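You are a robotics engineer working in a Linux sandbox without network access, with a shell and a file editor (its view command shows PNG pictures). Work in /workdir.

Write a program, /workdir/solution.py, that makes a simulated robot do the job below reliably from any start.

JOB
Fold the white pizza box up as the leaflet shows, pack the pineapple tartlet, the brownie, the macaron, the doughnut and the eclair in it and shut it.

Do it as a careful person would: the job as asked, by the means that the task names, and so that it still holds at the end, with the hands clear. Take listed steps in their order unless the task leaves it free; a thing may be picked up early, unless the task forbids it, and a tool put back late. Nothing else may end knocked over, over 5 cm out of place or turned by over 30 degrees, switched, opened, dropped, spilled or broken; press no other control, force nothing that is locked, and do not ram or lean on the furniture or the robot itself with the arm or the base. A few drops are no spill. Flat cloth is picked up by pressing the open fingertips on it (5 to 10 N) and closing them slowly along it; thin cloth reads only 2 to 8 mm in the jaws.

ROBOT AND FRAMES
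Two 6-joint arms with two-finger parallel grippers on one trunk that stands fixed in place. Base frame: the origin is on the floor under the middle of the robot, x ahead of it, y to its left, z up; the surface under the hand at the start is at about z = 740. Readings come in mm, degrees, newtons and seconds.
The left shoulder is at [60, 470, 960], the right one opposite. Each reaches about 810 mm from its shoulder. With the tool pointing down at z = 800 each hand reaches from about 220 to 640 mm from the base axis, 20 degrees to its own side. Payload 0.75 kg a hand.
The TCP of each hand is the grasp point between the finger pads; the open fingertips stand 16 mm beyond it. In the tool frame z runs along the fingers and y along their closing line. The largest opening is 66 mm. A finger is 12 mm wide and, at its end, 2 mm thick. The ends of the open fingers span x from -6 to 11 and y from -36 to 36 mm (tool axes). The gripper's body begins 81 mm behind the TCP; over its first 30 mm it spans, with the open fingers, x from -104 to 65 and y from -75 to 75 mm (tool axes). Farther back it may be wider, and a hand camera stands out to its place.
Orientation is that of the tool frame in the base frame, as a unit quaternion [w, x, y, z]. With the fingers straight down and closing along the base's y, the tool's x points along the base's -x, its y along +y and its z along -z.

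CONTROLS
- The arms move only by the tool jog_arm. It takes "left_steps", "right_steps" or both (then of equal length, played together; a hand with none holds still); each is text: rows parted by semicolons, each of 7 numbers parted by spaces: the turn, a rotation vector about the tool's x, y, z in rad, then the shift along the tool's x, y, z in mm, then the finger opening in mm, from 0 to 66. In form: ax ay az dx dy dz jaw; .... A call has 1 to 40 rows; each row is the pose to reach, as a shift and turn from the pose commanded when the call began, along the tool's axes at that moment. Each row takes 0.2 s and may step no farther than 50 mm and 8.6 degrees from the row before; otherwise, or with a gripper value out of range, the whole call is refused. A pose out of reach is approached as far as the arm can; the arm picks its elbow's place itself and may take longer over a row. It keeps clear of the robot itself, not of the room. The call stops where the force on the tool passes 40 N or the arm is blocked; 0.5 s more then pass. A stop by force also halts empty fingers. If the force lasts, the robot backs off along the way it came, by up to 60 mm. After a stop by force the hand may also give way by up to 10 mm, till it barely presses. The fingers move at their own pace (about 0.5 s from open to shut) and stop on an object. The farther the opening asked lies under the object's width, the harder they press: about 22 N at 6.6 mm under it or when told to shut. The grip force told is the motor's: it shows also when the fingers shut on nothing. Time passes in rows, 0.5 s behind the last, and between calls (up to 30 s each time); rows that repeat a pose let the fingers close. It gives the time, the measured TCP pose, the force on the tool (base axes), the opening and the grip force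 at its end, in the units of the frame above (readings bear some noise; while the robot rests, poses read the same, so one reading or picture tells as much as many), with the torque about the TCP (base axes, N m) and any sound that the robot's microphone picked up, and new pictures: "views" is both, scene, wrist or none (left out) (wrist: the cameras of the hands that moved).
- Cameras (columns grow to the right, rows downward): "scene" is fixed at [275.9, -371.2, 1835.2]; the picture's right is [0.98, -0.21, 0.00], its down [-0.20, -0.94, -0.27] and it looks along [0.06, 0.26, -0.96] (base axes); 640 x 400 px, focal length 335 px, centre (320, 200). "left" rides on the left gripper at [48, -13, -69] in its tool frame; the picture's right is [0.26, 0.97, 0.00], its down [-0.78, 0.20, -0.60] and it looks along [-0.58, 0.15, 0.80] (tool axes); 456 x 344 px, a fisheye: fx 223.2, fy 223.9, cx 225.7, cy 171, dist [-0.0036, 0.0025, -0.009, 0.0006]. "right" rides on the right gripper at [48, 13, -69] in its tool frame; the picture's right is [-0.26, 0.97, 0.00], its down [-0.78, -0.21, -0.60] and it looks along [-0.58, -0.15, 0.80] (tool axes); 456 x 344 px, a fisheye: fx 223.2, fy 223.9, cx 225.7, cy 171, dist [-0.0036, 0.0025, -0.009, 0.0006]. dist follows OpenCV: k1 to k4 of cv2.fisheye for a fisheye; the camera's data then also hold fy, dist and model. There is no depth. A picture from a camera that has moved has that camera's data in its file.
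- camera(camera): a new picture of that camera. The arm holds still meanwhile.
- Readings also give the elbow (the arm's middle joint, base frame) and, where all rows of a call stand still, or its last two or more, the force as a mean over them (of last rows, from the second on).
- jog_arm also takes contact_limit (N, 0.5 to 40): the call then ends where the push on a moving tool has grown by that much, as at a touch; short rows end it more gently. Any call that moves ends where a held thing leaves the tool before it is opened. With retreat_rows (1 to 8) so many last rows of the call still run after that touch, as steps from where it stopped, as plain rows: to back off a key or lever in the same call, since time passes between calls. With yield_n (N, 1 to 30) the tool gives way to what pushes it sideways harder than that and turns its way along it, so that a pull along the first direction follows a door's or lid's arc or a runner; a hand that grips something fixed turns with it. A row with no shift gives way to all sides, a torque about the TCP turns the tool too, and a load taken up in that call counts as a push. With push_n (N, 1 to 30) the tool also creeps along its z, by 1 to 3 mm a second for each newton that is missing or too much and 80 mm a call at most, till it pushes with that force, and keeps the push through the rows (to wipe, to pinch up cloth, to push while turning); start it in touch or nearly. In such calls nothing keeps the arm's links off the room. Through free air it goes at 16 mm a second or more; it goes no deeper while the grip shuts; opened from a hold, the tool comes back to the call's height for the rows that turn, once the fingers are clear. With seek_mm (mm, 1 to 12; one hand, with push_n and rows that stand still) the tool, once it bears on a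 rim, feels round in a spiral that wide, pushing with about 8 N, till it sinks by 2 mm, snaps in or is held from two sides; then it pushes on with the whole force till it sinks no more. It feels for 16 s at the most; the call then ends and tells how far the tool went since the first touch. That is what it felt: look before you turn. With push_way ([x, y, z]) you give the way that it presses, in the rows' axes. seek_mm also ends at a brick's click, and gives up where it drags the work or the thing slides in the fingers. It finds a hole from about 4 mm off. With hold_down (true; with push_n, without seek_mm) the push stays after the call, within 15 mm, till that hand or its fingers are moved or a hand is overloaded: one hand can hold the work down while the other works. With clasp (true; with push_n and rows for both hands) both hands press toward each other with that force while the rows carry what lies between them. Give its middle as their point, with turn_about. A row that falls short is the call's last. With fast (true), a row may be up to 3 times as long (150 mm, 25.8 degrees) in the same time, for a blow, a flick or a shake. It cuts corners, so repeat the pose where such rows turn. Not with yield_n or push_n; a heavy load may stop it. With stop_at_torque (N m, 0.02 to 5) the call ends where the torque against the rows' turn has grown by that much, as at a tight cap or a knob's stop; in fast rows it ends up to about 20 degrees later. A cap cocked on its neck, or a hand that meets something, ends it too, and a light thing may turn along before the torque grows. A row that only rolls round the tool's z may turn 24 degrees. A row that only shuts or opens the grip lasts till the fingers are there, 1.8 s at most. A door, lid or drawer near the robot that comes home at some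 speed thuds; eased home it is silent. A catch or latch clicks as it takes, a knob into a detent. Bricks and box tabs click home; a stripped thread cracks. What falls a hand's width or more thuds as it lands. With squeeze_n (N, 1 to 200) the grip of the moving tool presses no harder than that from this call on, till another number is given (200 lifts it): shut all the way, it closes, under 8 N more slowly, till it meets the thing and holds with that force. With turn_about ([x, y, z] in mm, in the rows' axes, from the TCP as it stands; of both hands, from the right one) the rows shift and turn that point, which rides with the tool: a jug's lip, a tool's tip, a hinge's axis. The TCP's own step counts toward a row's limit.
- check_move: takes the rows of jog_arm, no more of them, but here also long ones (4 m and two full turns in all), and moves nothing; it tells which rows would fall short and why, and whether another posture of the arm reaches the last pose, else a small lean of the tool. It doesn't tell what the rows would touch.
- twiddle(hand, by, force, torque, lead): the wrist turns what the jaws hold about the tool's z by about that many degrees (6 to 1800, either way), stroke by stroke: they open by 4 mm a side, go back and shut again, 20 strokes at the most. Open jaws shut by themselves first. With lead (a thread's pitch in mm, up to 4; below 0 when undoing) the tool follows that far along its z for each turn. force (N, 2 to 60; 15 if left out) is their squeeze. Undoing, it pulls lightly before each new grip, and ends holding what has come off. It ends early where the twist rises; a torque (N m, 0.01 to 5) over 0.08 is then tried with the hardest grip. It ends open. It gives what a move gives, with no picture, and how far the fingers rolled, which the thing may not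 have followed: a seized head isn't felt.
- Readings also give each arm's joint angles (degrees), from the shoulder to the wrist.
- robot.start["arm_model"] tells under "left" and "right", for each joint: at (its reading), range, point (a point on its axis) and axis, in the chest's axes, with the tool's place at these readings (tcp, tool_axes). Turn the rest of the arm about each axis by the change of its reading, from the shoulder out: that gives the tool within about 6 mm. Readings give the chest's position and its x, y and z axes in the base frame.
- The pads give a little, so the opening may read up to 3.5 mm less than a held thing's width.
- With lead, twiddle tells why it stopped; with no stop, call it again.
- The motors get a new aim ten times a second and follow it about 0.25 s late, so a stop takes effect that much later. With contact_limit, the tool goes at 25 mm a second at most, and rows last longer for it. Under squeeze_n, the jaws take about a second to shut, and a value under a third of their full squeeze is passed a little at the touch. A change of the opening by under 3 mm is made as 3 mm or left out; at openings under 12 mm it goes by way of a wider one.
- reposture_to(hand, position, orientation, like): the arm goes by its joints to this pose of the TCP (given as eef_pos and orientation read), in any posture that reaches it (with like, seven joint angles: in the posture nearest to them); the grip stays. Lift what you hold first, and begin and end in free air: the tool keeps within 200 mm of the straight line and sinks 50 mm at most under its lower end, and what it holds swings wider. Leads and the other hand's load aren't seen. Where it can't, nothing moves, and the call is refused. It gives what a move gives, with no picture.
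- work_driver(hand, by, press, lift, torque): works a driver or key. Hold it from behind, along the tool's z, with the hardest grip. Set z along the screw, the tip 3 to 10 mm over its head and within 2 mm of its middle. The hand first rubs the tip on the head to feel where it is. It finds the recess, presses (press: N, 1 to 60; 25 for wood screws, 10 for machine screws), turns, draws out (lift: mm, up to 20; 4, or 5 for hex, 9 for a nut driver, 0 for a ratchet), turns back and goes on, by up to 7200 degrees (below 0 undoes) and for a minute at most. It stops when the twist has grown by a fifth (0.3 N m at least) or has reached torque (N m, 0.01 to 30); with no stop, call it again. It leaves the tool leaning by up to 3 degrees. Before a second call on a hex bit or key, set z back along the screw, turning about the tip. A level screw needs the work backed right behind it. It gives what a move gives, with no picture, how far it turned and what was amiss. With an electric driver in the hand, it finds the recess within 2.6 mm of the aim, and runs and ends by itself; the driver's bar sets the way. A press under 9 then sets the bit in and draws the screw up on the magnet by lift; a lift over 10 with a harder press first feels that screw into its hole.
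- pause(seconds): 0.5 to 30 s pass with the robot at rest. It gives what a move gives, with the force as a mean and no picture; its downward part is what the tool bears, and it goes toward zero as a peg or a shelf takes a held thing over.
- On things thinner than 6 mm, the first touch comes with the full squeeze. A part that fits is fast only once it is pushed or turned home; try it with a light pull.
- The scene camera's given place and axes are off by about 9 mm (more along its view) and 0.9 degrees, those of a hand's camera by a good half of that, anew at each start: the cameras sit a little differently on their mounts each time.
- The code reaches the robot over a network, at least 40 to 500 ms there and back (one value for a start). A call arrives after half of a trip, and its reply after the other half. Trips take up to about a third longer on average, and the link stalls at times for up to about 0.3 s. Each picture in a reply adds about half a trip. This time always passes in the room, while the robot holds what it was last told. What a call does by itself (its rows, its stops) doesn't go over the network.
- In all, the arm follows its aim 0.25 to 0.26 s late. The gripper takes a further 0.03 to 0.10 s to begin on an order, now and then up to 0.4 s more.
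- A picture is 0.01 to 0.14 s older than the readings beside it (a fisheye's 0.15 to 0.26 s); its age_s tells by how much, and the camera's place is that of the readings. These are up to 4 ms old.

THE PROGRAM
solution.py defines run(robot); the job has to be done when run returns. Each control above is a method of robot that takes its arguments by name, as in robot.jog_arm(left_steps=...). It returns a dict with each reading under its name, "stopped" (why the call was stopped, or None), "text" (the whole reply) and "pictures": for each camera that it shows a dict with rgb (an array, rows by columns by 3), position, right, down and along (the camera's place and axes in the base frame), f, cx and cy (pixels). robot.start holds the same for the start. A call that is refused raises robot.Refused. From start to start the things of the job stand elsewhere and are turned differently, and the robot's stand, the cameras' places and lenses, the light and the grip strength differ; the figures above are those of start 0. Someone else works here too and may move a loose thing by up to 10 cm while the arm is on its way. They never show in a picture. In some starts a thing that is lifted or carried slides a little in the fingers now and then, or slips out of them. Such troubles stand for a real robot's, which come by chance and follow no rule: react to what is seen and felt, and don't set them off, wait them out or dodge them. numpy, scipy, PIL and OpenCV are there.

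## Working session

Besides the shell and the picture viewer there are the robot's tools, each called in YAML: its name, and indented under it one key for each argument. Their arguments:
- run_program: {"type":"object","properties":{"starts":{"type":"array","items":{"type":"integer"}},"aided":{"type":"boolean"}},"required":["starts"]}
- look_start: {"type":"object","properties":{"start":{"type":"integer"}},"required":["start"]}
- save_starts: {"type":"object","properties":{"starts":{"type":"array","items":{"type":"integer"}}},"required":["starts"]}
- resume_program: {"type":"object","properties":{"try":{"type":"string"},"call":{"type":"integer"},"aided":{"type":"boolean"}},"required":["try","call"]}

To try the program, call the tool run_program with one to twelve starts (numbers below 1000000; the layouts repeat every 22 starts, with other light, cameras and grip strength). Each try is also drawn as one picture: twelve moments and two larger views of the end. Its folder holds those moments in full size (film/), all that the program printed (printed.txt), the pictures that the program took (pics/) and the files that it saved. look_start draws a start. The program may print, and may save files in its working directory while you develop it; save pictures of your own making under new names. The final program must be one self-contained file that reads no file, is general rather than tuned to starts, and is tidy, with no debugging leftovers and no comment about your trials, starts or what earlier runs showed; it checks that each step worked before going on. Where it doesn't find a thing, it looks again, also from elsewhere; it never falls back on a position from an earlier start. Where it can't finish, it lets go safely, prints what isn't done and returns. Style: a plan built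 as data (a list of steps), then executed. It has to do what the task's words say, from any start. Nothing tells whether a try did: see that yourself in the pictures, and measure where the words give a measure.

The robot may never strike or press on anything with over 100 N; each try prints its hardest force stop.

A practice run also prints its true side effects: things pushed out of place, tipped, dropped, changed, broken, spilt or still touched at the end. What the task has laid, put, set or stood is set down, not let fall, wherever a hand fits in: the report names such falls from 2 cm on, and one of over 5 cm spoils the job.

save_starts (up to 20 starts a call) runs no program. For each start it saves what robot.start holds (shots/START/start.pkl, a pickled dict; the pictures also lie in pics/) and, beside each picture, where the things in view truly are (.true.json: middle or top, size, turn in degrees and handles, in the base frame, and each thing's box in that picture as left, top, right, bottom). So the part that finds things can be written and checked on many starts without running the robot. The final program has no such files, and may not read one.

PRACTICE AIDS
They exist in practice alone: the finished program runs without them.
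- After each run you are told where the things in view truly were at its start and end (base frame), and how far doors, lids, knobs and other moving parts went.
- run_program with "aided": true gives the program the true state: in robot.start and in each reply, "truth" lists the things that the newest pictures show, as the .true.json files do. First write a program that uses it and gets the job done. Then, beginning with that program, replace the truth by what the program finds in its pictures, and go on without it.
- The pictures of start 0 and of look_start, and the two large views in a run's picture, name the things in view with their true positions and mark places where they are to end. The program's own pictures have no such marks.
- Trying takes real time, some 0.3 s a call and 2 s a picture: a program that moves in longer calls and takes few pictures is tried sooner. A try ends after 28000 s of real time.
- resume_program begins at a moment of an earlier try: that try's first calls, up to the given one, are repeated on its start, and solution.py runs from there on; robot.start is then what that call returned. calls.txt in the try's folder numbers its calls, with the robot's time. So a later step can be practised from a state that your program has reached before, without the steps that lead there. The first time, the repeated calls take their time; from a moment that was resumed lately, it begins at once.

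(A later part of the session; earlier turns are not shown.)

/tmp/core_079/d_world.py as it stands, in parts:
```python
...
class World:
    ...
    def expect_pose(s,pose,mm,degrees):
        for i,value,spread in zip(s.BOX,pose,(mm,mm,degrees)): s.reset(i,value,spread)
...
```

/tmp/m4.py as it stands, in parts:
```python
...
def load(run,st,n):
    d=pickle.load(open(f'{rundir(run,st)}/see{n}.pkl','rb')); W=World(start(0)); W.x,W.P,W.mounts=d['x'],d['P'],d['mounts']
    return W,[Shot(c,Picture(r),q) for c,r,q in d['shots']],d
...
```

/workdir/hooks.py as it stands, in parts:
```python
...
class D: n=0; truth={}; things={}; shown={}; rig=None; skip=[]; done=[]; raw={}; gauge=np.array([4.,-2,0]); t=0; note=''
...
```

```bash
cd /workdir && cat core/b_box.py core/e_motion.py core/h_plan.py
```

```text
'## The box'
TABLE,CARD=740.,2.8
HALF_WIDTH,HALF_DEPTH,RIM=101.6,106.6,53.8
INNER_CREASE,INNER_END,LID_END,LID_HALF_WIDTH=164.4,213.1,-361.3,97.
Panel=namedtuple('Panel','parent pivot axis outline cut')
def blank():
    """The panels of the flat blank. An outline starts with the crease; cut numbers its free edges."""
    panels={}
    def add(name,parent,out,outline,cut):
        outline=np.c_[outline,np.zeros(len(outline))]
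        panels[name]=Panel(parent,(outline[0]+outline[1])/2,np.cross([*out,0.],UP),outline,cut)
    def strip(name,parent,first,last,cut=()):
        outline=[(-first[0],first[1]),first,last,(-last[0],last[1])]
        add(name,parent,(0,np.sign(last[1])),outline,cut)
    strip('base',None,(HALF_WIDTH,-HALF_DEPTH),(HALF_WIDTH,HALF_DEPTH))
    strip('front','base',(HALF_WIDTH,HALF_DEPTH),(HALF_WIDTH,157.6),(1,3))
    strip('top','front',(98.5,157.6),(98.5,INNER_CREASE))
    strip('inner','top',(98.5,INNER_CREASE),(96.4,INNER_END),(1,2,3))
    strip('back','base',(HALF_WIDTH,-HALF_DEPTH),(HALF_WIDTH,-157.7),(1,3))
    strip('lid','back',(LID_HALF_WIDTH,-157.7),(LID_HALF_WIDTH,LID_END))
    strip('lip','lid',(93,LID_END),(81,-405),(1,2,3))
    wall=np.array([(HALF_WIDTH,-103.3),(HALF_WIDTH,103.3),(152.8,103.3),(152.8,-103.3)])
    front_ear=np.array([(103.5,103.3),(150.9,103.3),(150.9,143),(141.6,162.9),(103.5,162.9)])
    back_ear=np.array([(103.5,-103.3),(151.2,-103.3),(151.2,-141.5),(142,-161.2),(103.5,-161.2)])
    wing=np.array([(97,-355.5),(97,-162),(113,-171),(129,-188.5),(140.8,-212),(140.8,-338.5)])
    for end,sign in (('N',-1),('F',1)):
        add('side'+end,'base',(sign,0),wall*[sign,1],(2,))
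        add('frontEar'+end,'side'+end,(0,1),front_ear*[sign,1],(1,2,3,4))
        add('backEar'+end,'side'+end,(0,-1),back_ear*[sign,1],(1,2,3,4))
        add('wing'+end,'lid',(sign,0),wing*[sign,1],(1,2,3,4,5))
    return panels
PANELS=blank()
NAMES=list(PANELS)
HINGES=NAMES[1:]
def borders(outline):
    """The edges of a convex outline as start, end and outward direction."""
    ends=np.roll(outline,-1,0); out=unit(np.cross(ends-outline,UP))
    return outline,ends,out*np.sign(((outline-outline.mean(0))*out).sum(1))[:,None]
BORDERS={name:borders(panel.outline) for name,panel in PANELS.items()}
def outside(name,points):
    """How far points, in the blank's coordinates, lie outside a panel's outline."""
    starts,_,out=BORDERS[name]
    return (points@out.T-(starts*out).sum(1)).max(-1)
def frames(pose,angles):
    """Rotation and shift of each panel, from the flat blank's coordinates to the base frame."""
    placed={'base':(rz(pose[2]),np.array([pose[0],pose[1],TABLE+CARD/2]))}
    for name in HINGES:
        panel=PANELS[name]; R,shift=placed[panel.parent]; fold=rotmat(panel.axis*np.radians(angles[name]))
        placed[name]=(R@fold,shift+R@(panel.pivot-fold@panel.pivot))
    return placed
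def outlines(pose,angles): return [PANELS[name].outline@R.T+shift for name,(R,shift) in frames(pose,angles).items()]
def sprung(angle):
    """Where a crease comes to rest after it was bent this far."""
    return max(0.,.6*angle-8.5)
'## Solid shapes'
def block(xs,ys,zs): return np.array([(x,y,z) for x in xs for y in ys for z in zs],float)
class Solid:
    """A convex body: its faces, and points along its edges."""
    def __init__(s,corners,step=6.):
        hull=ConvexHull(corners); s.faces=np.unique(hull.equations.round(5),axis=0)
        on_face=np.abs(corners@s.faces[:,:3].T+s.faces[:,3])<.02
        edges=[corners[[i,j]] for i in hull.vertices for j in hull.vertices if i<j and (on_face[i]&on_face[j]).sum()>1]
        s.points=np.vstack([np.linspace(a,b,2+int(length(a-b)/step)) for a,b in edges])
        s.middle=corners.mean(0); s.size=length(corners-s.middle).max()
Placed=namedtuple('Placed','solid R shift')
def gap(these,those,most):
    """The least distance between two lists of placed solids, up to most."""
    for a in these:
        for b in those:
            apart=length(a.R@a.solid.middle+a.shift-b.R@b.solid.middle-b.shift)
            if apart<a.solid.size+b.solid.size+most:
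                for one,other in ((a,b),(b,a)):
                    points=(one.solid.points@one.R.T+one.shift-other.shift)@other.R
                    most=min(most,(points@other.solid.faces[:,:3].T+other.solid.faces[:,3]).max(1).min())
    return most
FINGER=np.vstack([block((-1.8,7.8),(0,2.4),(15.6,)),block((-22,20),(5.5,27),(-42,)),block((-22,20),(8,38),(-81,))])
FINGERS={1:Solid(FINGER,3.),-1:Solid(FINGER*[1,-1,1],3.)}
PALM=[Solid(block((-28,28),(-75,75),(-112,-81))),Solid(block((-34,34),(-34,34),(-225,-112)),12.),Solid(block((-112,-30),(-23,23),(-140,-96))),Solid(block((28,65),(-28,28),(-100,-60)))]
def finger_solids(way,which=(1,-1)): return [Placed(FINGERS[k],way.R,way.tcp+way.R[:,1]*k*way.jaw/2) for k in which]
def palm_solids(way): return [Placed(solid,way.R,way.tcp) for solid in PALM]
SLABS={name:Solid(np.vstack([panel.outline+UP*CARD/2,panel.outline-UP*CARD/2]),4.) for name,panel in PANELS.items()}
def box_solids(pose,angles): return [Placed(SLABS[name],*frame) for name,frame in frames(pose,angles).items()]
'## Moving the arms'
ROW_TIME,MOST_ROWS=.2,40
WIDEST=SHUT=66.
class Way:
    """A waypoint: at is the place of one fingertip (finger 1 or -1) or of the point between both (0).

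    The hand exerts force there. The jaws are expected to stand at jaw, and are told to close further by pinch. rest
    counts rows of standing still. A free waypoint is reached by the joints, any other along a straight line.
    """
    def __init__(s,at,R,jaw=0.,finger=0,force=(0,0,0),pinch=0,speed=120.,rest=0,free=False):
        s.at,s.R,s.force=np.array(at,float),R,np.array(force,float)
        s.jaw,s.finger,s.pinch=jaw,finger,pinch
        s.speed,s.rest,s.free=speed,rest,free
    def but(s,**changes): return Way(**{**vars(s),'rest':0,'free':False,**changes})
    def plus(s,shift,**changes): return s.but(at=s.at+shift,**changes)
    def up(s,mm,**changes): return s.plus(UP*mm,**changes)
    def back(s,mm,**changes): return s.plus(-s.R[:,2]*mm,**changes)
    @property
    def tip(s):
        """From the TCP to the fingertip."""
        return s.R@[3.,s.finger*(s.jaw/2+.5),15.6]
    @property
    def tcp(s): return s.at-s.tip
def blend(a,b,part):
    at,jaw,finger,force=(p+(q-p)*part for p,q in zip((a.at,a.jaw,a.finger,a.force),(b.at,b.jaw,b.finger,b.force)))
    return Way(at,a.R@rotmat(rotvec(a.R.T@b.R)*part),jaw,finger,force,b.pinch)
Row=namedtuple('Row','way goal aim')
class Arm:
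    """One arm. A row's goal is the joint readings wanted; its aim lies so far beyond that the force results."""
    def __init__(s,rig,side):
        s.rig,s.side,s.world=rig,side,rig.world; s.read(rig.reply)
        s.command,s.trend,s.holding=s.q,np.zeros(6),None; s.slack,s.unsure=False,True
        s.row=Row(s.way_at(s.q,s.width,0),s.q,s.q)
    def read(s,reply): s.q,s.width=joint_readings(s.side,reply),reply[s.side+'_width']
    def way_at(s,q,jaw,finger,**more):
        way=Way(*s.world.tool(s.side,q),jaw,finger,**more)
        return way.plus(way.tip)
    @property
    def way(s):
        """The waypoint at which the hand was last told to be."""
        last=s.row.way
        return s.way_at(s.row.goal,last.jaw,last.finger,force=last.force,pinch=last.pinch)
    @property
    def here(s):
        """Where the hand is."""
        return s.way_at(s.q,s.width,s.row.way.finger)
    def halt(s):
        s.row=Row(s.row.way.but(jaw=s.width,force=(0,0,0)),s.q,s.q); s.slack,s.holding=False,None
    def joints(s,way):
        """The joint readings for a waypoint, or None if it is out of reach."""
        q=s.world.readings(s.side,way.tcp,way.R)
        return q if q is not None and ((q>JOINT_RANGES[:,0])&(q<JOINT_RANGES[:,1])).all() else None
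    def eased(s,way):
        """The waypoint, leaned about its fingertip as little as the arm's reach demands."""
        axis=np.cross(unit((way.at-SHOULDER[s.side])*[1,1,0]),UP)
        for lean in np.radians(np.arange(0,55,.5)):
            leaned=way.but(R=rotmat(axis*lean)@way.R,rest=way.rest,free=way.free); q=s.world.readings(s.side,leaned.tcp,leaned.R)
            if q is not None and q[2]>JOINT_RANGES[2,0]+2 and q[1]<JOINT_RANGES[1,1]-1: return leaned
        return way
    def leg(s,start,end,count):
        """So many rows from the row start to the waypoint end."""
        rows,last=[],s.joints(end)
        for part in np.arange(1,count+1)/count:
            way=blend(start.way,end,part)
            q=None if last is None else start.goal+(last-start.goal)*part if end.free else s.joints(way)
            if q is None: raise Trouble(f'the {s.side} hand cannot reach {end.at.round()}')
            wrench=np.r_[way.force,np.cross(way.tip,way.force)]/1000
            rows.append(Row(way,q,q+jacobian(s.side,q).T@wrench/JOINT_STIFFNESS))
        return rows
    def rows_needed(s,start,end):
        a=start.way
        count=max(length(end.at-a.at)/end.speed/ROW_TIME,length(end.force-a.force)/2,abs(end.jaw-a.jaw)/25,1)
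        while True:
            count=int(np.ceil(count)); poses=[forward(s.side,row.goal) for row in [start]+s.leg(start,end,count)]
            stride=max(max(length(p-q)/26,turn_between(A,B)/6.6) for (p,A),(q,B) in zip(poses,poses[1:]))
            if stride<=1: return count
            count*=stride
    def text(s,rows):
        """The rows as jog_arm takes them, with the joints' sag and friction made up for."""
        origin,axes=tcp,R=forward(s.side,s.command); lines=[]
        for row in rows:
            step=row.aim-s.row.aim; s.trend,s.row=np.where(np.abs(step)>.02,np.sign(step),s.trend),row
            sag,trail=joint_play(s.side,row.goal); wanted=row.aim-sag+trail*s.trend; far,turned=forward(s.side,wanted)
            s.command=s.command+(wanted-s.command)/max(length(far-tcp)/48,turn_between(R,turned)/8.3,1)
            tcp,R=forward(s.side,s.command); jaw=np.clip(row.way.jaw-row.way.pinch,0,WIDEST)
            lines.append(' '.join(f'{x:.5f}' for x in (*rotvec(axes.T@R),*(tcp-origin)@axes,jaw)))
        return '; '.join(lines)
    def sync(s):
        """Makes the commanded pose a known one."""
        command=s.q-joint_play(s.side,s.q)[0]; tcp,R=forward(s.side,command); x,y,z,w=Rotation.from_matrix(R).as_quat().tolist()
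        s.halt(); s.rig.take(s.rig.robot.reposture_to(hand=s.side,position=tcp.tolist(),orientation=[w,x,y,z])); s.command,s.unsure=command,False
    def go(s,*ways,**options): return s.rig.move({s.side:ways},**options)
    def clearance(s,way,solids,most):
        return gap(finger_solids(way)+palm_solids(way),solids,most)
    def route(s,goal):
        """Waypoints up, across and down to the goal, clear of the box on the way across."""
        start,goal=s.way.but(force=(0,0,0),pinch=0),s.eased(goal); box=box_solids(s.world.pose,s.world.angles)
        for height in TABLE+np.array([72,100,130,165,200,240,280]):
            first,last=(s.eased(w.up(max(0,height-min(w.tcp[2]+w.but(finger=k).tip[2] for k in (-1,1))))) for w in (start,goal))
            last=last.but(force=(0,0,0),speed=160.,free=True); rows=s.leg(Row(first,s.joints(first) if s.joints(first) is not None else s.q,None),last,9)
            if all(s.clearance(s.way_at(row.goal,row.way.jaw,0),box,12)>=12 for row in rows): break
        return [first,last,goal.but(rest=goal.rest)]
    def travel(s,goal):
        """Goes to a waypoint in free air, and makes sure of the commanded pose there if a stop has blurred it."""
        s.go(*s.route(goal))
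        if s.unsure: s.sync(); s.go(goal.up(8),goal)
FOLDING_PLACE,PACKING_PLACE=np.array([412.,-88,0]),np.array([415.,12,0])
LOOKOUTS={'left':((-20,215,135),aimed(-90,5)),'right':((0,-280,135),aimed(90,5))}
Hold=namedtuple('Hold','side at R force jaw flattens',defaults=(0.,()))
class Rig:
    """The robot with what it knows. place is where the box is being worked on; slips counts them for each flap."""
    def __init__(s,robot):
        s.robot,s.reply,s.world=robot,robot.start,World(robot.start); s.place=FOLDING_PLACE
        s.clicks,s.slips,s.stock=0,Counter(),Stock(s)
        s.arms={side:Arm(s,side) for side in HANDS}; s.left,s.right=s.arms.values()
    def take(s,reply):
        s.reply=reply; s.clicks+=sum(line.count('click') for line in reply['text'].splitlines() if 'heard' in line)
        for arm in s.arms.values(): arm.read(reply)
    @property
    def axes(s): return rz(s.world.pose[2])
    def at(s,u,v,z,pose=None):
        """A point of the box's frame in the base frame."""
        x,y,turn=s.world.pose if pose is None else pose
        return rz(turn)@[u,v,z]+[x,y,TABLE]
    def local(s,point): return (point-s.at(0,0,0))@s.axes
    def way(s,at,R,*more,**named):
        """A waypoint given in the box's frame."""
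        return Way(s.at(*at),s.axes@R,*more,**named)
    def rows(s,paths):
        """The rows of the hands for their waypoints, which they reach together."""
        rows={side:[s.arms[side].row._replace(way=s.arms[side].way)] for side in paths}
        for ways in zip(*paths.values()):
            ends={side:s.arms[side].eased(way) for side,way in zip(paths,ways)}
            count=max(s.arms[side].rows_needed(rows[side][-1],end) for side,end in ends.items())
            for side,end in ends.items():
                rows[side]+=s.arms[side].leg(rows[side][-1],end,count); rows[side]+=rows[side][-1:]*max(way.rest for way in ways)
        return {side:them[1:] for side,them in rows.items()}
    def move(s,paths,slips=6,**options):
        """Moves the hands along their waypoints, going on so many times when card slips off a finger."""
        rows=s.rows(paths); total,done=max(map(len,rows.values())),0
        while done<total:
            for side,arm in s.arms.items():
                if arm.slack: rows.setdefault(side,[arm.row]*total)
                arm.slack=False
            steps={side+'_steps':s.arms[side].text(them[done:done+MOST_ROWS]) for side,them in rows.items()}
            s.take(s.robot.jog_arm(views='none',**steps,**options)); stopped=s.reply['stopped']
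            if not stopped and 'out of reach' not in s.reply['text']:
                done+=MOST_ROWS
                continue
            for side,arm in s.arms.items():
                if stopped or side in rows: arm.command=arm.q-.45*joint_play(side,arm.q)[0]; arm.slack=arm.unsure=True
            if not (slips and stopped and 'left the tool' in stopped):
                for side in paths: s.arms[side].halt()
                raise Stopped(stopped or 'a row fell short')
            slips-=1; done+=int(re.search(r'row (\d+)',stopped)[1])-1
    def shot(s,camera):
        picture=Picture(s.robot.camera(camera=camera)['pictures'][camera])
        return Shot(camera,picture,s.arms[camera].q if camera in HANDS else None)
    def look(s,*cameras,otherwise=()):
        """Looks how the box stands, and makes sure that it has not been moved."""
        before=s.world.pose.copy(); s.world.loosen(2,.6); s.world.otherwise=[*s.world.otherwise,*otherwise]
        if not s.world.find([s.shot(camera) for camera in cameras]): raise Trouble('the box is not to be seen')
        if length(s.world.pose[:2]-before[:2])>20 or abs(s.world.pose[2]-before[2])>8: raise Trouble('the box has moved')
    def release(s,arm):
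        """Ends a hold, or any other force of the hand."""
        if arm.holding: s.world.expect(7,**dict.fromkeys(arm.holding.flattens,4))
        arm.holding=None
        if arm.way.force.any(): arm.go(arm.way.but(force=(0,0,0)))
    def park(s,*arms):
        """Takes the hands to their lookouts, high enough to be clear of the box."""
        for arm in arms:
            at,R=LOOKOUTS[arm.side]; way=Way(s.at(*at,s.place),R,WIDEST); box=box_solids(s.world.pose,s.world.angles)
            while arm.clearance(way,box,20)<20: way=way.up(20)
            s.release(arm)
            if length(arm.way.at-way.at)>5: arm.travel(way)
    def hold(s,hold):
        """Presses the box down with one hand, the other being out of the way. That may flatten creases for the time."""
        arm=s.arms[hold.side]
        if arm.holding is not hold:
            s.park(s.left if arm is s.right else s.right); s.release(arm)
            arm.travel(s.way(hold.at,hold.R,WIDEST).up(70)); s.look(*HANDS); spot=s.way(hold.at,hold.R,hold.jaw)
            s.world.expect(9,**dict.fromkeys(hold.flattens,8))
            arm.go(spot.up(70),spot.up(20 if hold.flattens else 8),spot.but(speed=40),spot.but(force=-UP*hold.force)); arm.holding=hold
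            s.world.expect(1,**dict.fromkeys(hold.flattens,0))
    def survey(s):
        """Finds the box anew from both lookouts and the scene camera."""
        s.park(s.left,s.right); s.world.loosen(6,2)
        return s.world.find([s.shot(camera) for camera in (*HANDS,'scene')])
    def let_go(s):
        """Backs both hands out of wherever they are."""
        for arm in s.arms.values():
            s.release(arm); way=arm.here.but(jaw=min(WIDEST,arm.width+min(14,arm.way.pinch)))
            arm.go(way.but(rest=2),way.back(55),squeeze_n=200)
'## The plan'
class Step(NamedTuple):
    """act(rig, *arguments) does the step and check(rig) tells if it holds. Up to a final step, none is done again."""
    what:str
    act:Callable
    arguments:tuple
    check:Callable
    final:bool=False
def bent(**least): return lambda rig:all(rig.world.angles[name]>angle for name,angle in least.items())
def packed(*pastries): return lambda rig:all(pastry in rig.stock.packed for pastry in pastries)
WALL_F=Flap('sideF','right',(HALF_WIDTH,-60),0,51.2,-90,10)
WALL_N=Flap('sideN','right',(-HALF_WIDTH,-60),180,51.2,-90,-10)
WING_N=Flap('wingN','right',(-LID_HALF_WIDTH,-235),180,43.8,-90)
WING_F=Flap('wingF','right',(LID_HALF_WIDTH,-295),0,43.8,-90,most_lean=45)
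BACK_N,BACK_F,FRONT_N,FRONT_F=Corner('backEarN'),Corner('backEarF'),Corner('frontEarN'),Corner('frontEarF',35)
PLAN=[Step('find the box',find_box,(),bent()),
      Step('fold up the far side wall',fold_wall,(WALL_F,),bent(sideF=65)),
      Step('fold up the near side wall',fold_wall,(WALL_N,),bent(sideN=65)),
      Step('fold in the near back ear',fold_ear,(BACK_N,),bent(backEarN=72)),
      Step('fold in the far back ear',fold_ear,(BACK_F,),bent(backEarF=72)),
      Step('fold in the near front ear',fold_ear,(FRONT_N,),bent(frontEarN=72)),
      Step('straighten the near side wall',lean_wall,(FRONT_N,96),bent(sideN=78)),
      Step('fold in the far front ear',fold_ear,(FRONT_F,),bent(frontEarF=72)),
      Step('straighten the far side wall',lean_wall,(FRONT_F,96),bent(sideF=78)),
      Step('fold up the front wall',raise_front,(),bent(front=25)),
      Step('roll the inner wall over until its tabs click',tuck_front,(),bent(front=80,top=65,inner=75),final=True),
      Step('fold up the back wall with the lid',fold_back,(),bent(back=14),final=True),
      Step('fold the near wing of the lid',fold_lid_flap,(WING_N,176),bent(wingN=89.5)),
      Step('fold the far wing of the lid',fold_lid_flap,(WING_F,176),bent(wingF=89.5)),
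      Step('fold the lip of the lid',fold_lid_flap,(LIP,138),bent(lip=52)),
      Step('look over the flaps',look_at_box,(),bent()),
      Step('lift the lid off the table',lift_lid,(),bent(back=6)),
      Step('stand the lid up with its flaps',raise_back,(),bent(back=16),final=True),
      Step('find the pastries',find_pastries,PASTRIES,bent()),
      *[Step(f'pack the {pastry.name}',pack,(pastry,),packed(pastry)) for pastry in PASTRIES],
      Step('look over the packed box',look_over,(),packed(*PASTRIES)),
      Step('shut the lid',shut_lid,(),bent(back=82,lid=84))]
MOST_TRIES=8
def recover(rig):
    """Lets go, and looks at everything anew from the lookouts."""
    for _ in range(3):
        try:
            rig.let_go()
            if rig.survey(): return
        except (Trouble,rig.robot.Refused): continue
def attempt(rig,step):
    """Does one step, and tells whether it has worked."""
    try:
        step.act(rig,*step.arguments)
    except (Trouble,rig.robot.Refused) as trouble:
        print(f'Trouble with "{step.what}": {trouble}'); recover(rig)
        return False
    return step.check(rig)
def run(robot):
    rig,steps,tries,done=Rig(robot),PLAN,Counter(),set()
    while True:
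        open_steps=[step for step in steps if step not in done or not step.check(rig)]
        if not open_steps or tries[open_steps[0]]>=MOST_TRIES: break
        step=open_steps[0]; tries[step]+=1; done.discard(step)
        if attempt(rig,step):
            done.add(step)
            if step.final: steps=steps[steps.index(step)+1:]
    if open_steps:
        recover(rig); print('Not done: '+'; '.join(step.what for step in open_steps))
    else: print('The box is folded, packed and shut.')
```

```bash
cd /workdir && cat hooks.py; cat ed.py; cat /tmp/f1.py; ls runs/087_start67; cat runs/087_start67/solution.py | tail -40 | cut -c1-250; cat runs/087_start67/printed.txt | cut -c1-400| head -30
```

```text
import pickle,traceback,time as _time,os
np.set_printoptions(precision=1,suppress=True,linewidth=200)
TN={'right side':'sideN','left side':'sideF','right front ear':'frontEarN','left front ear':'frontEarF','right back ear':'backEarN','left back ear':'backEarF','front wall':'front','wall top':'top','inner wall':'inner','back wall':'back','right lid wing':'wingN','left lid wing':'wingF','lid flap':'lip'}
class D: n=0; truth={}; things={}; shown={}; rig=None; skip=[]; done=[]; raw={}; gauge=np.array([4.,-2,0]); t=0; note=''
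def true_state(o):
    T=o.get('truth') or []; out={}; D.fresh=[]
    if isinstance(T,dict): T=T['things']
    for t in T:
        n=t['name'].replace('white pizza box','').strip()
        if n=='': out['pose']=np.array([*t['centre'][:2],t['yaw']%360-180]); out['tilt']=t.get('tilt')
        elif 'now' in t: out[TN.get(n,n)]=t['now']
        else: D.things[n]=t; D.fresh.append(n)
    return out
def ints(v): return ','.join('%d'%round(x) for x in v)
def log(*a):
    with open('log.txt','a') as f: print(*a,file=f)
class Counted:
    def __init__(s,robot): s.robot=robot
    def __getattr__(s,k):
        v=getattr(s.robot,k)
        if k in ('start','Refused'): return v
        def call(**kw):
            o=v(**kw); D.n+=1; D.truth=true_state(o); D.t=o.get('t',D.t); D.kw=kw
            if k=='camera': D.raw[kw['camera']]=dict(o['pictures'][kw['camera']])
            return o
        return call
def where():
    f=[x for x in traceback.extract_stack() if x.filename.endswith('solution.py') and x.lineno<CORE_LINES and x.name not in ('move','go','travel','take','run','attempt','<genexpr>')]
    return '%s:%d'%(f[-1].name,f[-1].lineno) if f else ''
def changes():
    T=D.truth; out=[]
    if 'pose' in T and (np.abs(T['pose']-D.shown.get('pose',0)).max()>.5 or T['tilt']): out.append('P'+ints(T['pose'])+(' TILT%s'%T['tilt'] if T['tilt'] else '')); D.shown['pose']=T['pose']
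    for k in HINGES:
        if k in T and abs(T[k]-D.shown.get(k,0))>1.5: out.append('%s=%.0f'%(k,T[k])); D.shown[k]=T[k]
    return out
_take=Rig.take
def take(s,o):
    _take(s,o); out=['#%d t%.0f'%(D.n,D.t),where()]
    for k,a in s.arms.items():
        if k+'_steps' in D.kw:
            h,g=a.here,a.way; out.append(f"|{k[0]} {ints(s.local(h.at))} off {ints(s.axes.T@(h.at-g.at))} w{a.width:.0f}/{g.jaw:.0f} F {ints(o[k+'_ft_force'])}")
    log(*out,*changes(),*[l[:170] for l in o['text'].split('\n') if 'heard' in l or 'out of reach' in l],*(['STOP',o['stopped'][:110]] if o['stopped'] else []))
Rig.take=take
def correct(W):
    T=D.truth
    if 'pose' in T:
        p=T['pose']+D.gauge
        if length((p-W.pose)[:2])>9 or abs(p[2]-W.pose[2])>3: log('   CORRECT pose',W.pose,p); W.expect_pose(p,3,1)
    for k,v in T.items():
        if k in HINGES and abs(v-W.angles[k])>9: log('   CORRECT',k,round(W.angles[k]),v); W.expect(3.,**{k:v})
_find=World.find
def find(W,shots):
    otherwise=W.otherwise
    pickle.dump(dict(x=W.x,P=W.P,mounts=W.mounts,shots=[(s.camera,D.raw[s.camera],s.q) for s in shots],truth=D.truth,known=dict(D.shown),otherwise=otherwise,where=where()),open(f'see{D.n}.pkl','wb'))
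    t0=_time.process_time(); f=_find(W,shots); T=D.truth; sp=np.sqrt(np.diag(W.P))[W.BOX[3:]]
    bad=[f'{k}={v:.0f}~{s:.0f}({T[k]:.0f})' for (k,v),s in zip(W.angles.items(),sp) if k in T and abs(v-T[k])>3]
    log('  see',D.n,'+'.join(s.camera[0] for s in shots),f and '%d %.2f m%.0f'%(len(f.marks['kind']),f.share,f.merit),W.pose,'err',W.pose-T['pose'] if 'pose' in T else '?',*bad,'%.1fs'%(_time.process_time()-t0))
    if f and 'pose' in T and 'find_box' in where(): D.gauge=(W.pose-T['pose'])*[1,1,0]
    if 'fix' in MODE and 'find_box' not in where(): correct(W); return f or True
    return f
World.find=find
_glance=Stock.glance; _sightings=sightings
def sightings(picture,plan,pastry):
    out=list(_sightings(picture,plan,pastry)); D.sight[pastry]=out; D.pic=picture; return out
def glance(s):
    D.sight={}; known=s.stands; t0=_time.process_time(); seen=_glance(s); out=[]
    pickle.dump(dict(raw=D.raw['left'],eye=D.pic.eye,R=D.pic.R,things={k:D.things[k] for k in D.fresh},gauge=D.gauge,known={p.name:tuple(v) for p,v in known.items()},where=where()),open(f'gl{D.n}.pkl','wb'))
    for p in PASTRIES:
        t=D.things.get(p.name); T=None if t is None else np.array(t['centre'][:2])+D.gauge[:2]
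        if p in seen:
            l,st,_=[x for x in D.sight[p] if x[1].foot is seen[p]][0]
            out.append(f'{p.name[:3]} {l:.2f} '+(ints(seen[p][:2]) if T is None else 'e'+ints(seen[p][:2]-T)+(f" {wrapped(st.turn-t['yaw']-90,p.symmetry):.0f}d" if p.symmetry else '')+(f" tilt{t['tilt']}" if t.get('tilt') else ''))+(' in' if p in s.packed else ''))
        elif D.sight[p] and max(x[0] for x in D.sight[p])>p.least-.2: out.append(f'({p.name[:3]} {max(x[0] for x in D.sight[p]):.2f}{"" if max(D.sight[p],key=lambda x:x[0])[2] else "*"})')
    log('  glance',D.n,where(),' | '.join(out))
    return seen
Stock.glance=glance
_attempt=attempt
ARM=('command','trend','slack','holding')
def state(rig):
    holds={id(v):k for k,v in globals().items() if isinstance(v,Hold)}
    arms={k:dict(command=a.command,trend=a.trend,slack=a.slack,unsure=a.unsure,holding=holds.get(id(a.holding)),row=(vars(a.row.way),a.row.goal,a.row.aim),q=a.q,width=a.width) for k,a in rig.arms.items()}
    return dict(x=rig.world.x,P=rig.world.P,mounts=rig.world.mounts,arms=arms,packing=rig.place is PACKING_PLACE,clicks=rig.clicks,stands={p.name:tuple(v) for p,v in rig.stock.stands.items()},done=list(D.done),gauge=D.gauge,things=D.things,shown=D.shown)
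def attempt(rig,step):
    if step.what in D.skip: D.skip.remove(step.what); D.done.append(step.what); return True
    if STOP and STOP in step.what: raise SystemExit
    D.done=[w for w in D.done if w!=step.what]
    pickle.dump(state(rig),open(f'st{D.n}.pkl','wb')); log('== STEP',step.what,'at call',D.n); ok=_attempt(rig,step)
    if ok: D.done.append(step.what)
    else: log('== FAILED',step.what); D.fails=getattr(D,'fails',0)+1
    if D.fails>=MOST_FAILS if not ok else False: raise SystemExit
    return ok
_print=print
def print(*a,**k):
    if 'file' not in k: log('PRINT',*a); _print('#%d'%D.n,*[str(x)[:150] for x in a])
    else: _print(*a,**k)
def restored(robot,path):
    d=pickle.load(open(path,'rb')); start=robot.start; real=World.__init__
    def init(s,_): real(s,pickle.load(open('/workdir/shots/0/start.pkl','rb'))); s.x,s.P,s.mounts=d['x'],d['P'],d['mounts']
    World.__init__=init; _init=Rig.__init__
    class Started(Counted): start=property(lambda s:{**start,**{k+n:v for k,a in d['arms'].items() for n,v in (('_joint angles',list(np.insert(a['q'],2,0))),('_eef_pos',list(forward(k,a['q'])[0])),('_width',a['width']))}})
    def rig_init(s,r):
        _init(s,r); s.place=PACKING_PLACE if d['packing'] else FOLDING_PLACE; s.clicks=d['clicks']; [s.stock.note(p,Stand(*d['stands'][p.name])) for p in PASTRIES if p.name in d['stands']]; s.stock.carried|=set(s.stock.packed)
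        for k,v in d['arms'].items():
            a=s.arms[k]; a.command,a.trend,a.slack=v['command'],v['trend'],v['slack']; a.unsure=v.get('unsure',False); a.holding=globals().get(v['holding']); a.row=Row(Way(**v['row'][0]),*v['row'][1:])
    Rig.__init__=rig_init; D.skip=list(d['done']); D.gauge=d['gauge']; D.things=d['things']; D.shown=d['shown']
    return Started(robot)
_run=run
def run(robot):
    true_state(robot.start)
    if RESUME: D.n=int(RESUME[1]); robot=restored(robot,f'/workdir/runs/{RESUME[0]}/st{RESUME[1]}.pkl')
    else: robot=Counted(robot)
    try: _run(robot)
    except SystemExit: pass
    _print('end t%.0f'%D.t,'cpu%.0f'%_time.process_time(),len(D.done),'steps')
START=int(os.getcwd().split('start')[-1]) if 'start' in os.getcwd() else -1
INJECT={}
exec(open('/workdir/inject.py').read())
def sub(p,*pairs):
    p=p if '/' in p or p.endswith('.py') else __import__('glob').glob(f'/workdir/core/{p}_*.py')[0]; t=open(p).read()
    for a,b in pairs:
        assert t.count(a)>=1,a; t=t.replace(a,b)
    open(p,'w').write(t)
def between(p,first,last,new):
    p=p if '/' in p or p.endswith('.py') else __import__('glob').glob(f'/workdir/core/{p}_*.py')[0]; t=open(p).read(); a=t.index(first); b=t.index(last,a) if last else len(t)
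    open(p,'w').write(t[:a]+new+t[b:])
import re,glob,sys
rows=[]
for f in sorted(f for r in sys.argv[1:] for f in glob.glob(f'/workdir/runs/{r}_start*/log.txt')):
    S=dict(top=0,inner=0,front=0); o={}; on=False; n=0; err=''
    for l in open(f):
        if l.startswith('== STEP'): on='front wall' in l or 'inner wall' in l
        if not on: continue
        if l.startswith('  see') and 'roll' not in o: err=(re.search(r'err \[(.*?)\]',l) or [0,'0 0'])[1].split()[1]
        if not l.startswith('#'): continue
        for k,v in re.findall(r' (top|inner|front)=(-?\d+)',l): S[k]=int(v)
        w=l.split()[2].split(':')[0]; cur=(S['top'],S['inner'])
        if w=='stroke': o['stroke']=max(o.get('stroke',(0,0)),cur,key=sum)
        if w=='raise_front' and S['front']>80: o['raised']=cur
        if w=='roll_front' and 'tuck' not in o: o['roll']=cur
        if w=='tuck_front':
            o['tuck']=1; n+='click' not in o
            if 'click' in l: o['click']=n
    rows.append((o.get('roll',(0,0)),f.split('runs/')[1][:-8].replace('_start','_'),o.get('stroke'),o.get('raised'),err,o.get('click')))
rows.sort(); print(len(rows))
for r in rows[:14]+rows[-3:]: print(*r)
print(sorted(r[2][1]-r[2][0] for r in rows if r[2]))
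calls.txt
film
film.png
pics
printed.txt
solution.py
def run(robot):
    T=robot.start.get('truth') or []
    if isinstance(T,dict): T=T['things']
    print({t['name'][16:]:t.get('now') for t in T if 'now' in t},[(t['centre'],t['yaw']) for t in T if t['name']=='white pizza box'])
    print(robot.start['stopped'],[robot.start[k] for k in ('left_eef_pos','left_width','left_ft_force')])
    robot.camera(camera='left'); robot.camera(camera='right')
{'wall top': 71.3, 'inner wall': 69.1, 'front wall': 89.6, 'left front ear': 90.1, 'right front ear': 91.5, 'back wall': 0.1, 'left back ear': 90.5, 'right back ear': 90.2, 'left side': 91.6} [([413.0, -92.0, 741.0], 180.0)]
None [[414.1, -0.4, 787.5], 30.3, [-8.3, 9.6, 6.3]]
```

```bash
cd /workdir && sed -n '/STEP roll the inner/,/STEP fold up the back/p' runs/086_start67/log.txt | cut -c1-220; python /tmp/f1.py 066 078 083 086 | cut -c1-200; ls runs | sed 's/_start.*//' | sort -u | tail -30 | tr '\n' ' '
```

```text
== STEP roll the inner wall over until its tabs click at call 143
#144 t339 roll_front:1469 |l -1,175,65 off -1,1,1 w52/52 F -7,6,6
#145 t345 roll_front:1470 |l 2,78,33 off 2,2,3 w30/30 F -8,10,9 front=88 top=98 inner=37 frontEarN=90
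#146 t348 tuck_front:1491 |l 0,110,13 off 0,-1,1 w46/44 F -1,0,4 P410,-93,-1 frontEarF=90
#147 t350 tuck_front:1492 |l 0,107,16 off 0,-2,4 w23/17 F -8,15,4 P411,-93,-1 inner=63
#148 t353 tuck_front:1495 |l -2,109,13 off -2,-1,1 w20/20 F -10,18,3 P410,-93,-1 top=80 inner=100 heard: click, click
#149 t354 tuck_front:1498 |l 0,118,73 off 0,0,1 w30/30 F 0,-1,-7
#150 t359 tuck_front:1503 |l 1,103,74 off 1,1,1 w0/0 F -1,1,-7
#151 t363 park:1079 |l -21,215,137 off 0,0,2 w66/66 F 5,-4,-4
  see 153 l+r 129 0.77 m88 [409.6 -89.3  -0.8] err [-0.4  3.7  0.2] top=87~2(80) inner=92~2(99) 0.1s
37
(92, 42) 066_0 (13, 20) (7, 11) 3.8 7
(92, 44) 078_33 (15, 21) (7, 11) -2.3 3
(92, 45) 078_34 (13, 23) (6, 12) -1.4 3
(92, 46) 078_40 (20, 16) (11, 7) -1.2 4
(92, 49) 066_20 (13, 21) (7, 11) 1.3 3
(97, 36) 066_15 (18, 16) (10, 7) 0.2 4
(97, 39) 078_25 (12, 23) (6, 12) 0.3 3
(97, 39) 083_25 (13, 22) (6, 12) 1. 3
(97, 40) 078_36 (16, 19) (9, 10) 1.7 4
(97, 40) 083_26 (12, 23) (6, 12) 0.7 3
(97, 41) 078_39 (12, 23) (6, 13) 0.3 4
(97, 42) 066_17 (12, 22) (6, 12) -2.9 3
(97, 42) 066_18 (14, 20) (6, 10) -2. 3
(97, 42) 078_37 (12, 23) (6, 12) -1.8 8
(98, 43) 078_26 (13, 22) (6, 12) 0.8 3
(98, 43) 083_42 (12, 22) (7, 12) 2.1 3
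(98, 43) 083_58 (13, 22) (6, 12) -0.1 3
[-7, -5, -4, -3, -2, 1, 1, 2, 3, 5, 6, 6, 6, 7, 8, 8, 8, 9, 9, 9, 9, 9, 9, 9, 9, 9, 10, 10, 10, 11, 11, 11, 11, 11, 11, 11, 13]
058 059 060 061 062 063 064 065 066 067 068 069 070 071 072 073 074 075 076 077 078 079 080 081 082 083 084 085 086 087 
```

```bash
cd /workdir && cat > inject.py <<'EOF'
import json
EXP=json.load(open('/workdir/exp.json')) if os.path.exists('/workdir/exp.json') else {}
_roll=roll_front
def roll_front(rig):
    if EXP.get('dy') and not getattr(D,'shifted',0):
        D.shifted=1; rig.world.expect_pose(rig.world.pose+[0,EXP['dy'],0],2,.5)
    _roll(rig)
EOF
grep -n "def expect_pose" -A4 core/d_world.py; grep -n "def expect" -A5 core/d_world.py | head -30
echo '{"dy":4}' > exp.json; python build.py dev resume=086_start67:143 "stop=back wall with" fails=2
```

```text
26:    def expect_pose(s,pose,mm,degrees):
27-        for i,value,spread in zip(s.BOX,pose,(mm,mm,degrees)): s.reset(i,value,spread)
28-    def loosen(s,mm,degrees):
29-        s.P[s.BOX[:3],s.BOX[:3]]+=np.square([mm,mm,degrees])
30-    def tool(s,side,q,x=None):
24:    def expect(s,spread,**angles):
25-        for name,angle in angles.items(): s.reset(s.BOX[3+HINGES.index(name)],angle,spread)
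26:    def expect_pose(s,pose,mm,degrees):
27-        for i,value,spread in zip(s.BOX,pose,(mm,mm,degrees)): s.reset(i,value,spread)
28-    def loosen(s,mm,degrees):
29-        s.P[s.BOX[:3],s.BOX[:3]]+=np.square([mm,mm,degrees])
30-    def tool(s,side,q,x=None):
31-        """Where the tool truly is at these readings."""
2072 lines; long: []
```

resume_program:
  try: "086_start67"
  call: 143
  aided: true

```text
start 67: the program ran to its end; ended at 363 s after 10 calls; force stops 0; side effects: sweets box is still touched; picture: runs/088_start67/film.png
truly, at the start (base frame, mm): white pizza box middle [431.0, -83.0, 741.0], turned 163.0 degrees; pineapple tartlet middle [525.0, 353.0, 756.0], turned 58.0 degrees; white pizza box inside top [431.0, -84.0, 743.0], turned 163.0 degrees; brownie middle [471.0, 267.0, 755.0], turned 70.0 degrees; macaron middle [459.0, 401.0, 756.0], turned 58.0 degrees; doughnut middle [388.0, 436.0, 754.0], turned 58.0 degrees; eclair middle [367.0, 333.0, 755.0], turned 66.0 degrees; white pizza box right side middle [310.0, -46.0, 741.0], turned to 0.0 degrees (shut 90.0, open 0.0); white pizza box right front ear middle [348.0, 80.0, 741.0], turned to -0.0 degrees (shut 90.0, open 0.0); white pizza box front wall middle [469.0, 44.0, 741.0], turned to -0.0 degrees (shut 90.0, open 0.0); white pizza box wall top middle [477.0, 72.0, 741.0], turned to -0.0 degrees (shut 90.0, open 0.0); white pizza box right back ear middle [272.0, -173.0, 741.0], turned to 0.0 degrees (shut 90.0, open 0.0); white pizza box inner wall middle [486.0, 99.0, 741.0], turned to 0.0 degrees (shut 90.0, open 0.0); baking tray middle [432.0, 352.0, 746.0], turned 58.0 degrees; white pizza box back wall middle [394.0, -210.0, 741.0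], turned to -0.0 degrees (shut 90.0, open 0.0); white pizza box left side middle [553.0, -119.0, 741.0], turned to 0.0 degrees (shut 90.0, open 0.0)
truly, at the end (base frame, mm): white pizza box middle [410.0, -92.0, 741.0], turned 179.0 degrees; pineapple tartlet middle [525.0, 353.0, 756.0], turned 58.0 degrees; white pizza box inside top [410.0, -94.0, 743.0], turned 179.0 degrees; brownie middle [471.0, 267.0, 755.0], turned 70.0 degrees; macaron middle [459.0, 401.0, 756.0], turned 58.0 degrees; doughnut middle [388.0, 436.0, 754.0], turned 58.0 degrees; eclair middle [367.0, 333.0, 755.0], turned 66.0 degrees; white pizza box back wall middle [408.0, -225.0, 741.0], turned to 0.1 degrees (shut 90.0, open 0.0); white pizza box left back ear middle [481.0, -197.0, 766.0], turned to 89.9 degrees (shut 90.0, open 0.0); white pizza box right back ear middle [336.0, -194.0, 766.0], turned to 90.6 degrees (shut 90.0, open 0.0); white pizza box left side middle [511.0, -94.0, 767.0], turned to 91.4 degrees (shut 90.0, open 0.0); white pizza box right side middle [309.0, -91.0, 767.0], turned to 91.5 degrees (shut 90.0, open 0.0); white pizza box inner wall middle [411.0, 7.0, 769.0], turned to 99.5 degrees (shut 90.0, open 0.0); white pizza box wall top middle [411.0, 11.0, 793.0], turned to 79.6 degrees (shut 90.0, open 0.0); white pizza box front wall middle [411.0, 14.0, 767.0], turned to 89.6 degrees (shut 90.0, open 0.0); white pizza box lid middle [406.0, -352.0, 742.0], turned to -0.1 degrees (shut 90.0, open 0.0)
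truly, parts that move: white pizza box right side turns from 90 (shut) to 0 (open) degrees: 0 at the start, 0 to 159.6 on the way, 91.5 at the end; white pizza box right front ear turns from 90 (shut) to 0 (open) degrees: -0 at the start, -73.6 to 172 on the way, 89.6 at the end; white pizza box front wall turns from 90 (shut) to 0 (open) degrees: -0 at the start, -0.2 to 90.5 on the way, 89.6 at the end; white pizza box wall top turns from 90 (shut) to 0 (open) degrees: -0 at the start, -0 to 96.6 on the way, 79.6 at the end; white pizza box right back ear turns from 90 (shut) to 0 (open) degrees: 0 at the start, -73.5 to 169.9 on the way, 90.6 at the end; white pizza box inner wall turns from 90 (shut) to 0 (open) degrees: 0 at the start, 0 to 99.5 on the way, 99.5 at the end; white pizza box back wall turns from 90 (shut) to 0 (open) degrees: -0 at the start, -0 to 0.1 on the way, 0.1 at the end; white pizza box left side turns from 90 (shut) to 0 (open) degrees: 0 at the start, 0 to 159 on the way, 91.4 at the end
end t362 cpu1 11 steps
```

```bash
cd /workdir && cut -c1-200 runs/088_start67/log.txt; echo '{"dy":8}' > exp.json
```

```text
== STEP roll the inner wall over until its tabs click at call 143
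#144 t339 roll_front:1469 |l 0,176,66 off 0,1,1 w52/52 F -7,5,4
#145 t344 roll_front:1470 |l 2,77,35 off 2,1,5 w29/30 F -8,9,9 front=86 top=82 inner=57 frontEarN=90 frontEarF=90
#146 t346 tuck_front:1491 |l 0,109,15 off 0,-2,3 w44/44 F 0,-1,6 P410,-93,-1 top=90 inner=52
#147 t348 tuck_front:1492 |l -3,104,17 off -3,-5,5 w22/17 F -7,11,6 front=89 top=97 inner=63
#148 t352 tuck_front:1495 |l -2,109,13 off -2,-1,1 w20/20 F -11,18,2 P410,-92,-1 top=80 inner=100 heard: click, click
#149 t353 tuck_front:1498 |l 1,119,74 off 1,1,2 w30/30 F 1,0,-6
#150 t358 tuck_front:1503 |l 1,103,75 off 1,2,1 w0/0 F 0,0,-6
#151 t362 park:1079 |l -22,212,137 off -1,1,2 w66/66 F 11,-11,-1
  see 153 l+r 128 0.78 m91 [409.8 -86.5  -0.4] err [-0.2  5.5  0.6] top=87~2(80) inner=92~2(100) 0.1s
```

resume_program:
  try: "086_start67"
  call: 143
  aided: true

```text
start 67: the program ran to its end; ended at 363 s after 10 calls; force stops 0; side effects: sweets box is still touched; picture: runs/089_start67/film.png
truly, at the start (base frame, mm): white pizza box middle [431.0, -83.0, 741.0], turned 163.0 degrees; pineapple tartlet middle [525.0, 353.0, 756.0], turned 58.0 degrees; white pizza box inside top [431.0, -84.0, 743.0], turned 163.0 degrees; brownie middle [471.0, 267.0, 755.0], turned 70.0 degrees; macaron middle [459.0, 401.0, 756.0], turned 58.0 degrees; doughnut middle [388.0, 436.0, 754.0], turned 58.0 degrees; eclair middle [367.0, 333.0, 755.0], turned 66.0 degrees; white pizza box right side middle [310.0, -46.0, 741.0], turned to 0.0 degrees (shut 90.0, open 0.0); white pizza box right front ear middle [348.0, 80.0, 741.0], turned to -0.0 degrees (shut 90.0, open 0.0); white pizza box front wall middle [469.0, 44.0, 741.0], turned to -0.0 degrees (shut 90.0, open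 0.0); white pizza box wall top middle [477.0, 72.0, 741.0], turned to -0.0 degrees (shut 90.0, open 0.0); white pizza box right back ear middle [272.0, -173.0, 741.0], turned to 0.0 degrees (shut 90.0, open 0.0); white pizza box inner wall middle [486.0, 99.0, 741.0], turned to 0.0 degrees (shut 90.0, open 0.0); baking tray middle [432.0, 352.0, 746.0], turned 58.0 degrees; white pizza box back wall middle [394.0, -210.0, 741.0], turned to -0.0 degrees (shut 90.0, open 0.0); white pizza box left side middle [553.0, -119.0, 741.0], turned to 0.0 degrees (shut 90.0, open 0.0)
truly, at the end (base frame, mm): white pizza box middle [409.0, -91.0, 741.0], turned 179.0 degrees; pineapple tartlet middle [525.0, 353.0, 756.0], turned 58.0 degrees; white pizza box inside top [409.0, -93.0, 743.0], turned 179.0 degrees; brownie middle [471.0, 267.0, 755.0], turned 70.0 degrees; macaron middle [459.0, 401.0, 756.0], turned 58.0 degrees; doughnut middle [388.0, 436.0, 754.0], turned 58.0 degrees; eclair middle [367.0, 333.0, 755.0], turned 66.0 degrees; white pizza box back wall middle [407.0, -223.0, 741.0], turned to 0.1 degrees (shut 90.0, open 0.0); white pizza box left back ear middle [480.0, -195.0, 766.0], turned to 89.9 degrees (shut 90.0, open 0.0); white pizza box right back ear middle [335.0, -193.0, 766.0], turned to 90.6 degrees (shut 90.0, open 0.0); white pizza box left side middle [510.0, -92.0, 767.0], turned to 91.4 degrees (shut 90.0, open 0.0); white pizza box right side middle [308.0, -90.0, 767.0], turned to 91.5 degrees (shut 90.0, open 0.0); white pizza box inner wall middle [410.0, 9.0, 769.0], turned to 99.5 degrees (shut 90.0, open 0.0); white pizza box wall top middle [410.0, 12.0, 793.0], turned to 79.6 degrees (shut 90.0, open 0.0); white pizza box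 front wall middle [410.0, 16.0, 767.0], turned to 89.6 degrees (shut 90.0, open 0.0); white pizza box lid middle [405.0, -350.0, 742.0], turned to -0.1 degrees (shut 90.0, open 0.0)
truly, parts that move: white pizza box right side turns from 90 (shut) to 0 (open) degrees: 0 at the start, 0 to 92 on the way, 91.5 at the end; white pizza box right front ear turns from 90 (shut) to 0 (open) degrees: -0 at the start, -0 to 89.9 on the way, 89.6 at the end; white pizza box front wall turns from 90 (shut) to 0 (open) degrees: -0 at the start, -0 to 89.6 on the way, 89.6 at the end; white pizza box wall top turns from 90 (shut) to 0 (open) degrees: -0 at the start, -0 to 95.8 on the way, 79.6 at the end; white pizza box right back ear turns from 90 (shut) to 0 (open) degrees: 0 at the start, 0 to 90.6 on the way, 90.6 at the end; white pizza box inner wall turns from 90 (shut) to 0 (open) degrees: 0 at the start, 0 to 99.5 on the way, 99.5 at the end; white pizza box back wall turns from 90 (shut) to 0 (open) degrees: -0 at the start, -0 to 0.2 on the way, 0.1 at the end; white pizza box left side turns from 90 (shut) to 0 (open) degrees: 0 at the start, 0 to 91.7 on the way, 91.4 at the end
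end t363 cpu1 11 steps
```

```bash
cd /workdir && cut -c1-200 runs/089_start67/log.txt
```

```text
== STEP roll the inner wall over until its tabs click at call 143
#144 t339 roll_front:1469 |l -1,176,65 off -1,1,1 w52/52 F -7,5,6
#145 t344 roll_front:1470 |l 2,75,39 off 2,-2,8 w31/30 F -7,7,9 front=86 top=80 inner=55 frontEarN=90 frontEarF=90
#146 t346 tuck_front:1491 |l 0,108,15 off 0,-3,3 w43/44 F 2,-5,7 P410,-93,-1 front=88 top=91
#147 t349 tuck_front:1492 |l -3,101,19 off -3,-8,7 w22/17 F 4,-10,7 top=96 inner=64
#148 t352 tuck_front:1495 |l -2,109,13 off -2,-1,1 w20/20 F -11,17,2 P409,-91,-1 top=80 inner=100 heard: click, click
#149 t354 tuck_front:1498 |l 0,118,74 off 0,0,2 w30/30 F 0,0,-6
#150 t359 tuck_front:1503 |l 0,103,76 off 0,2,2 w0/0 F 0,0,-7
#151 t363 park:1079 |l -22,208,137 off -1,1,2 w66/66 F 10,-12,-2
  see 153 l+r 131 0.78 m90 [409.3 -83.8  -0.4] err [0.3 7.2 0.6] top=87~2(80) inner=92~2(100) 0.1s
```

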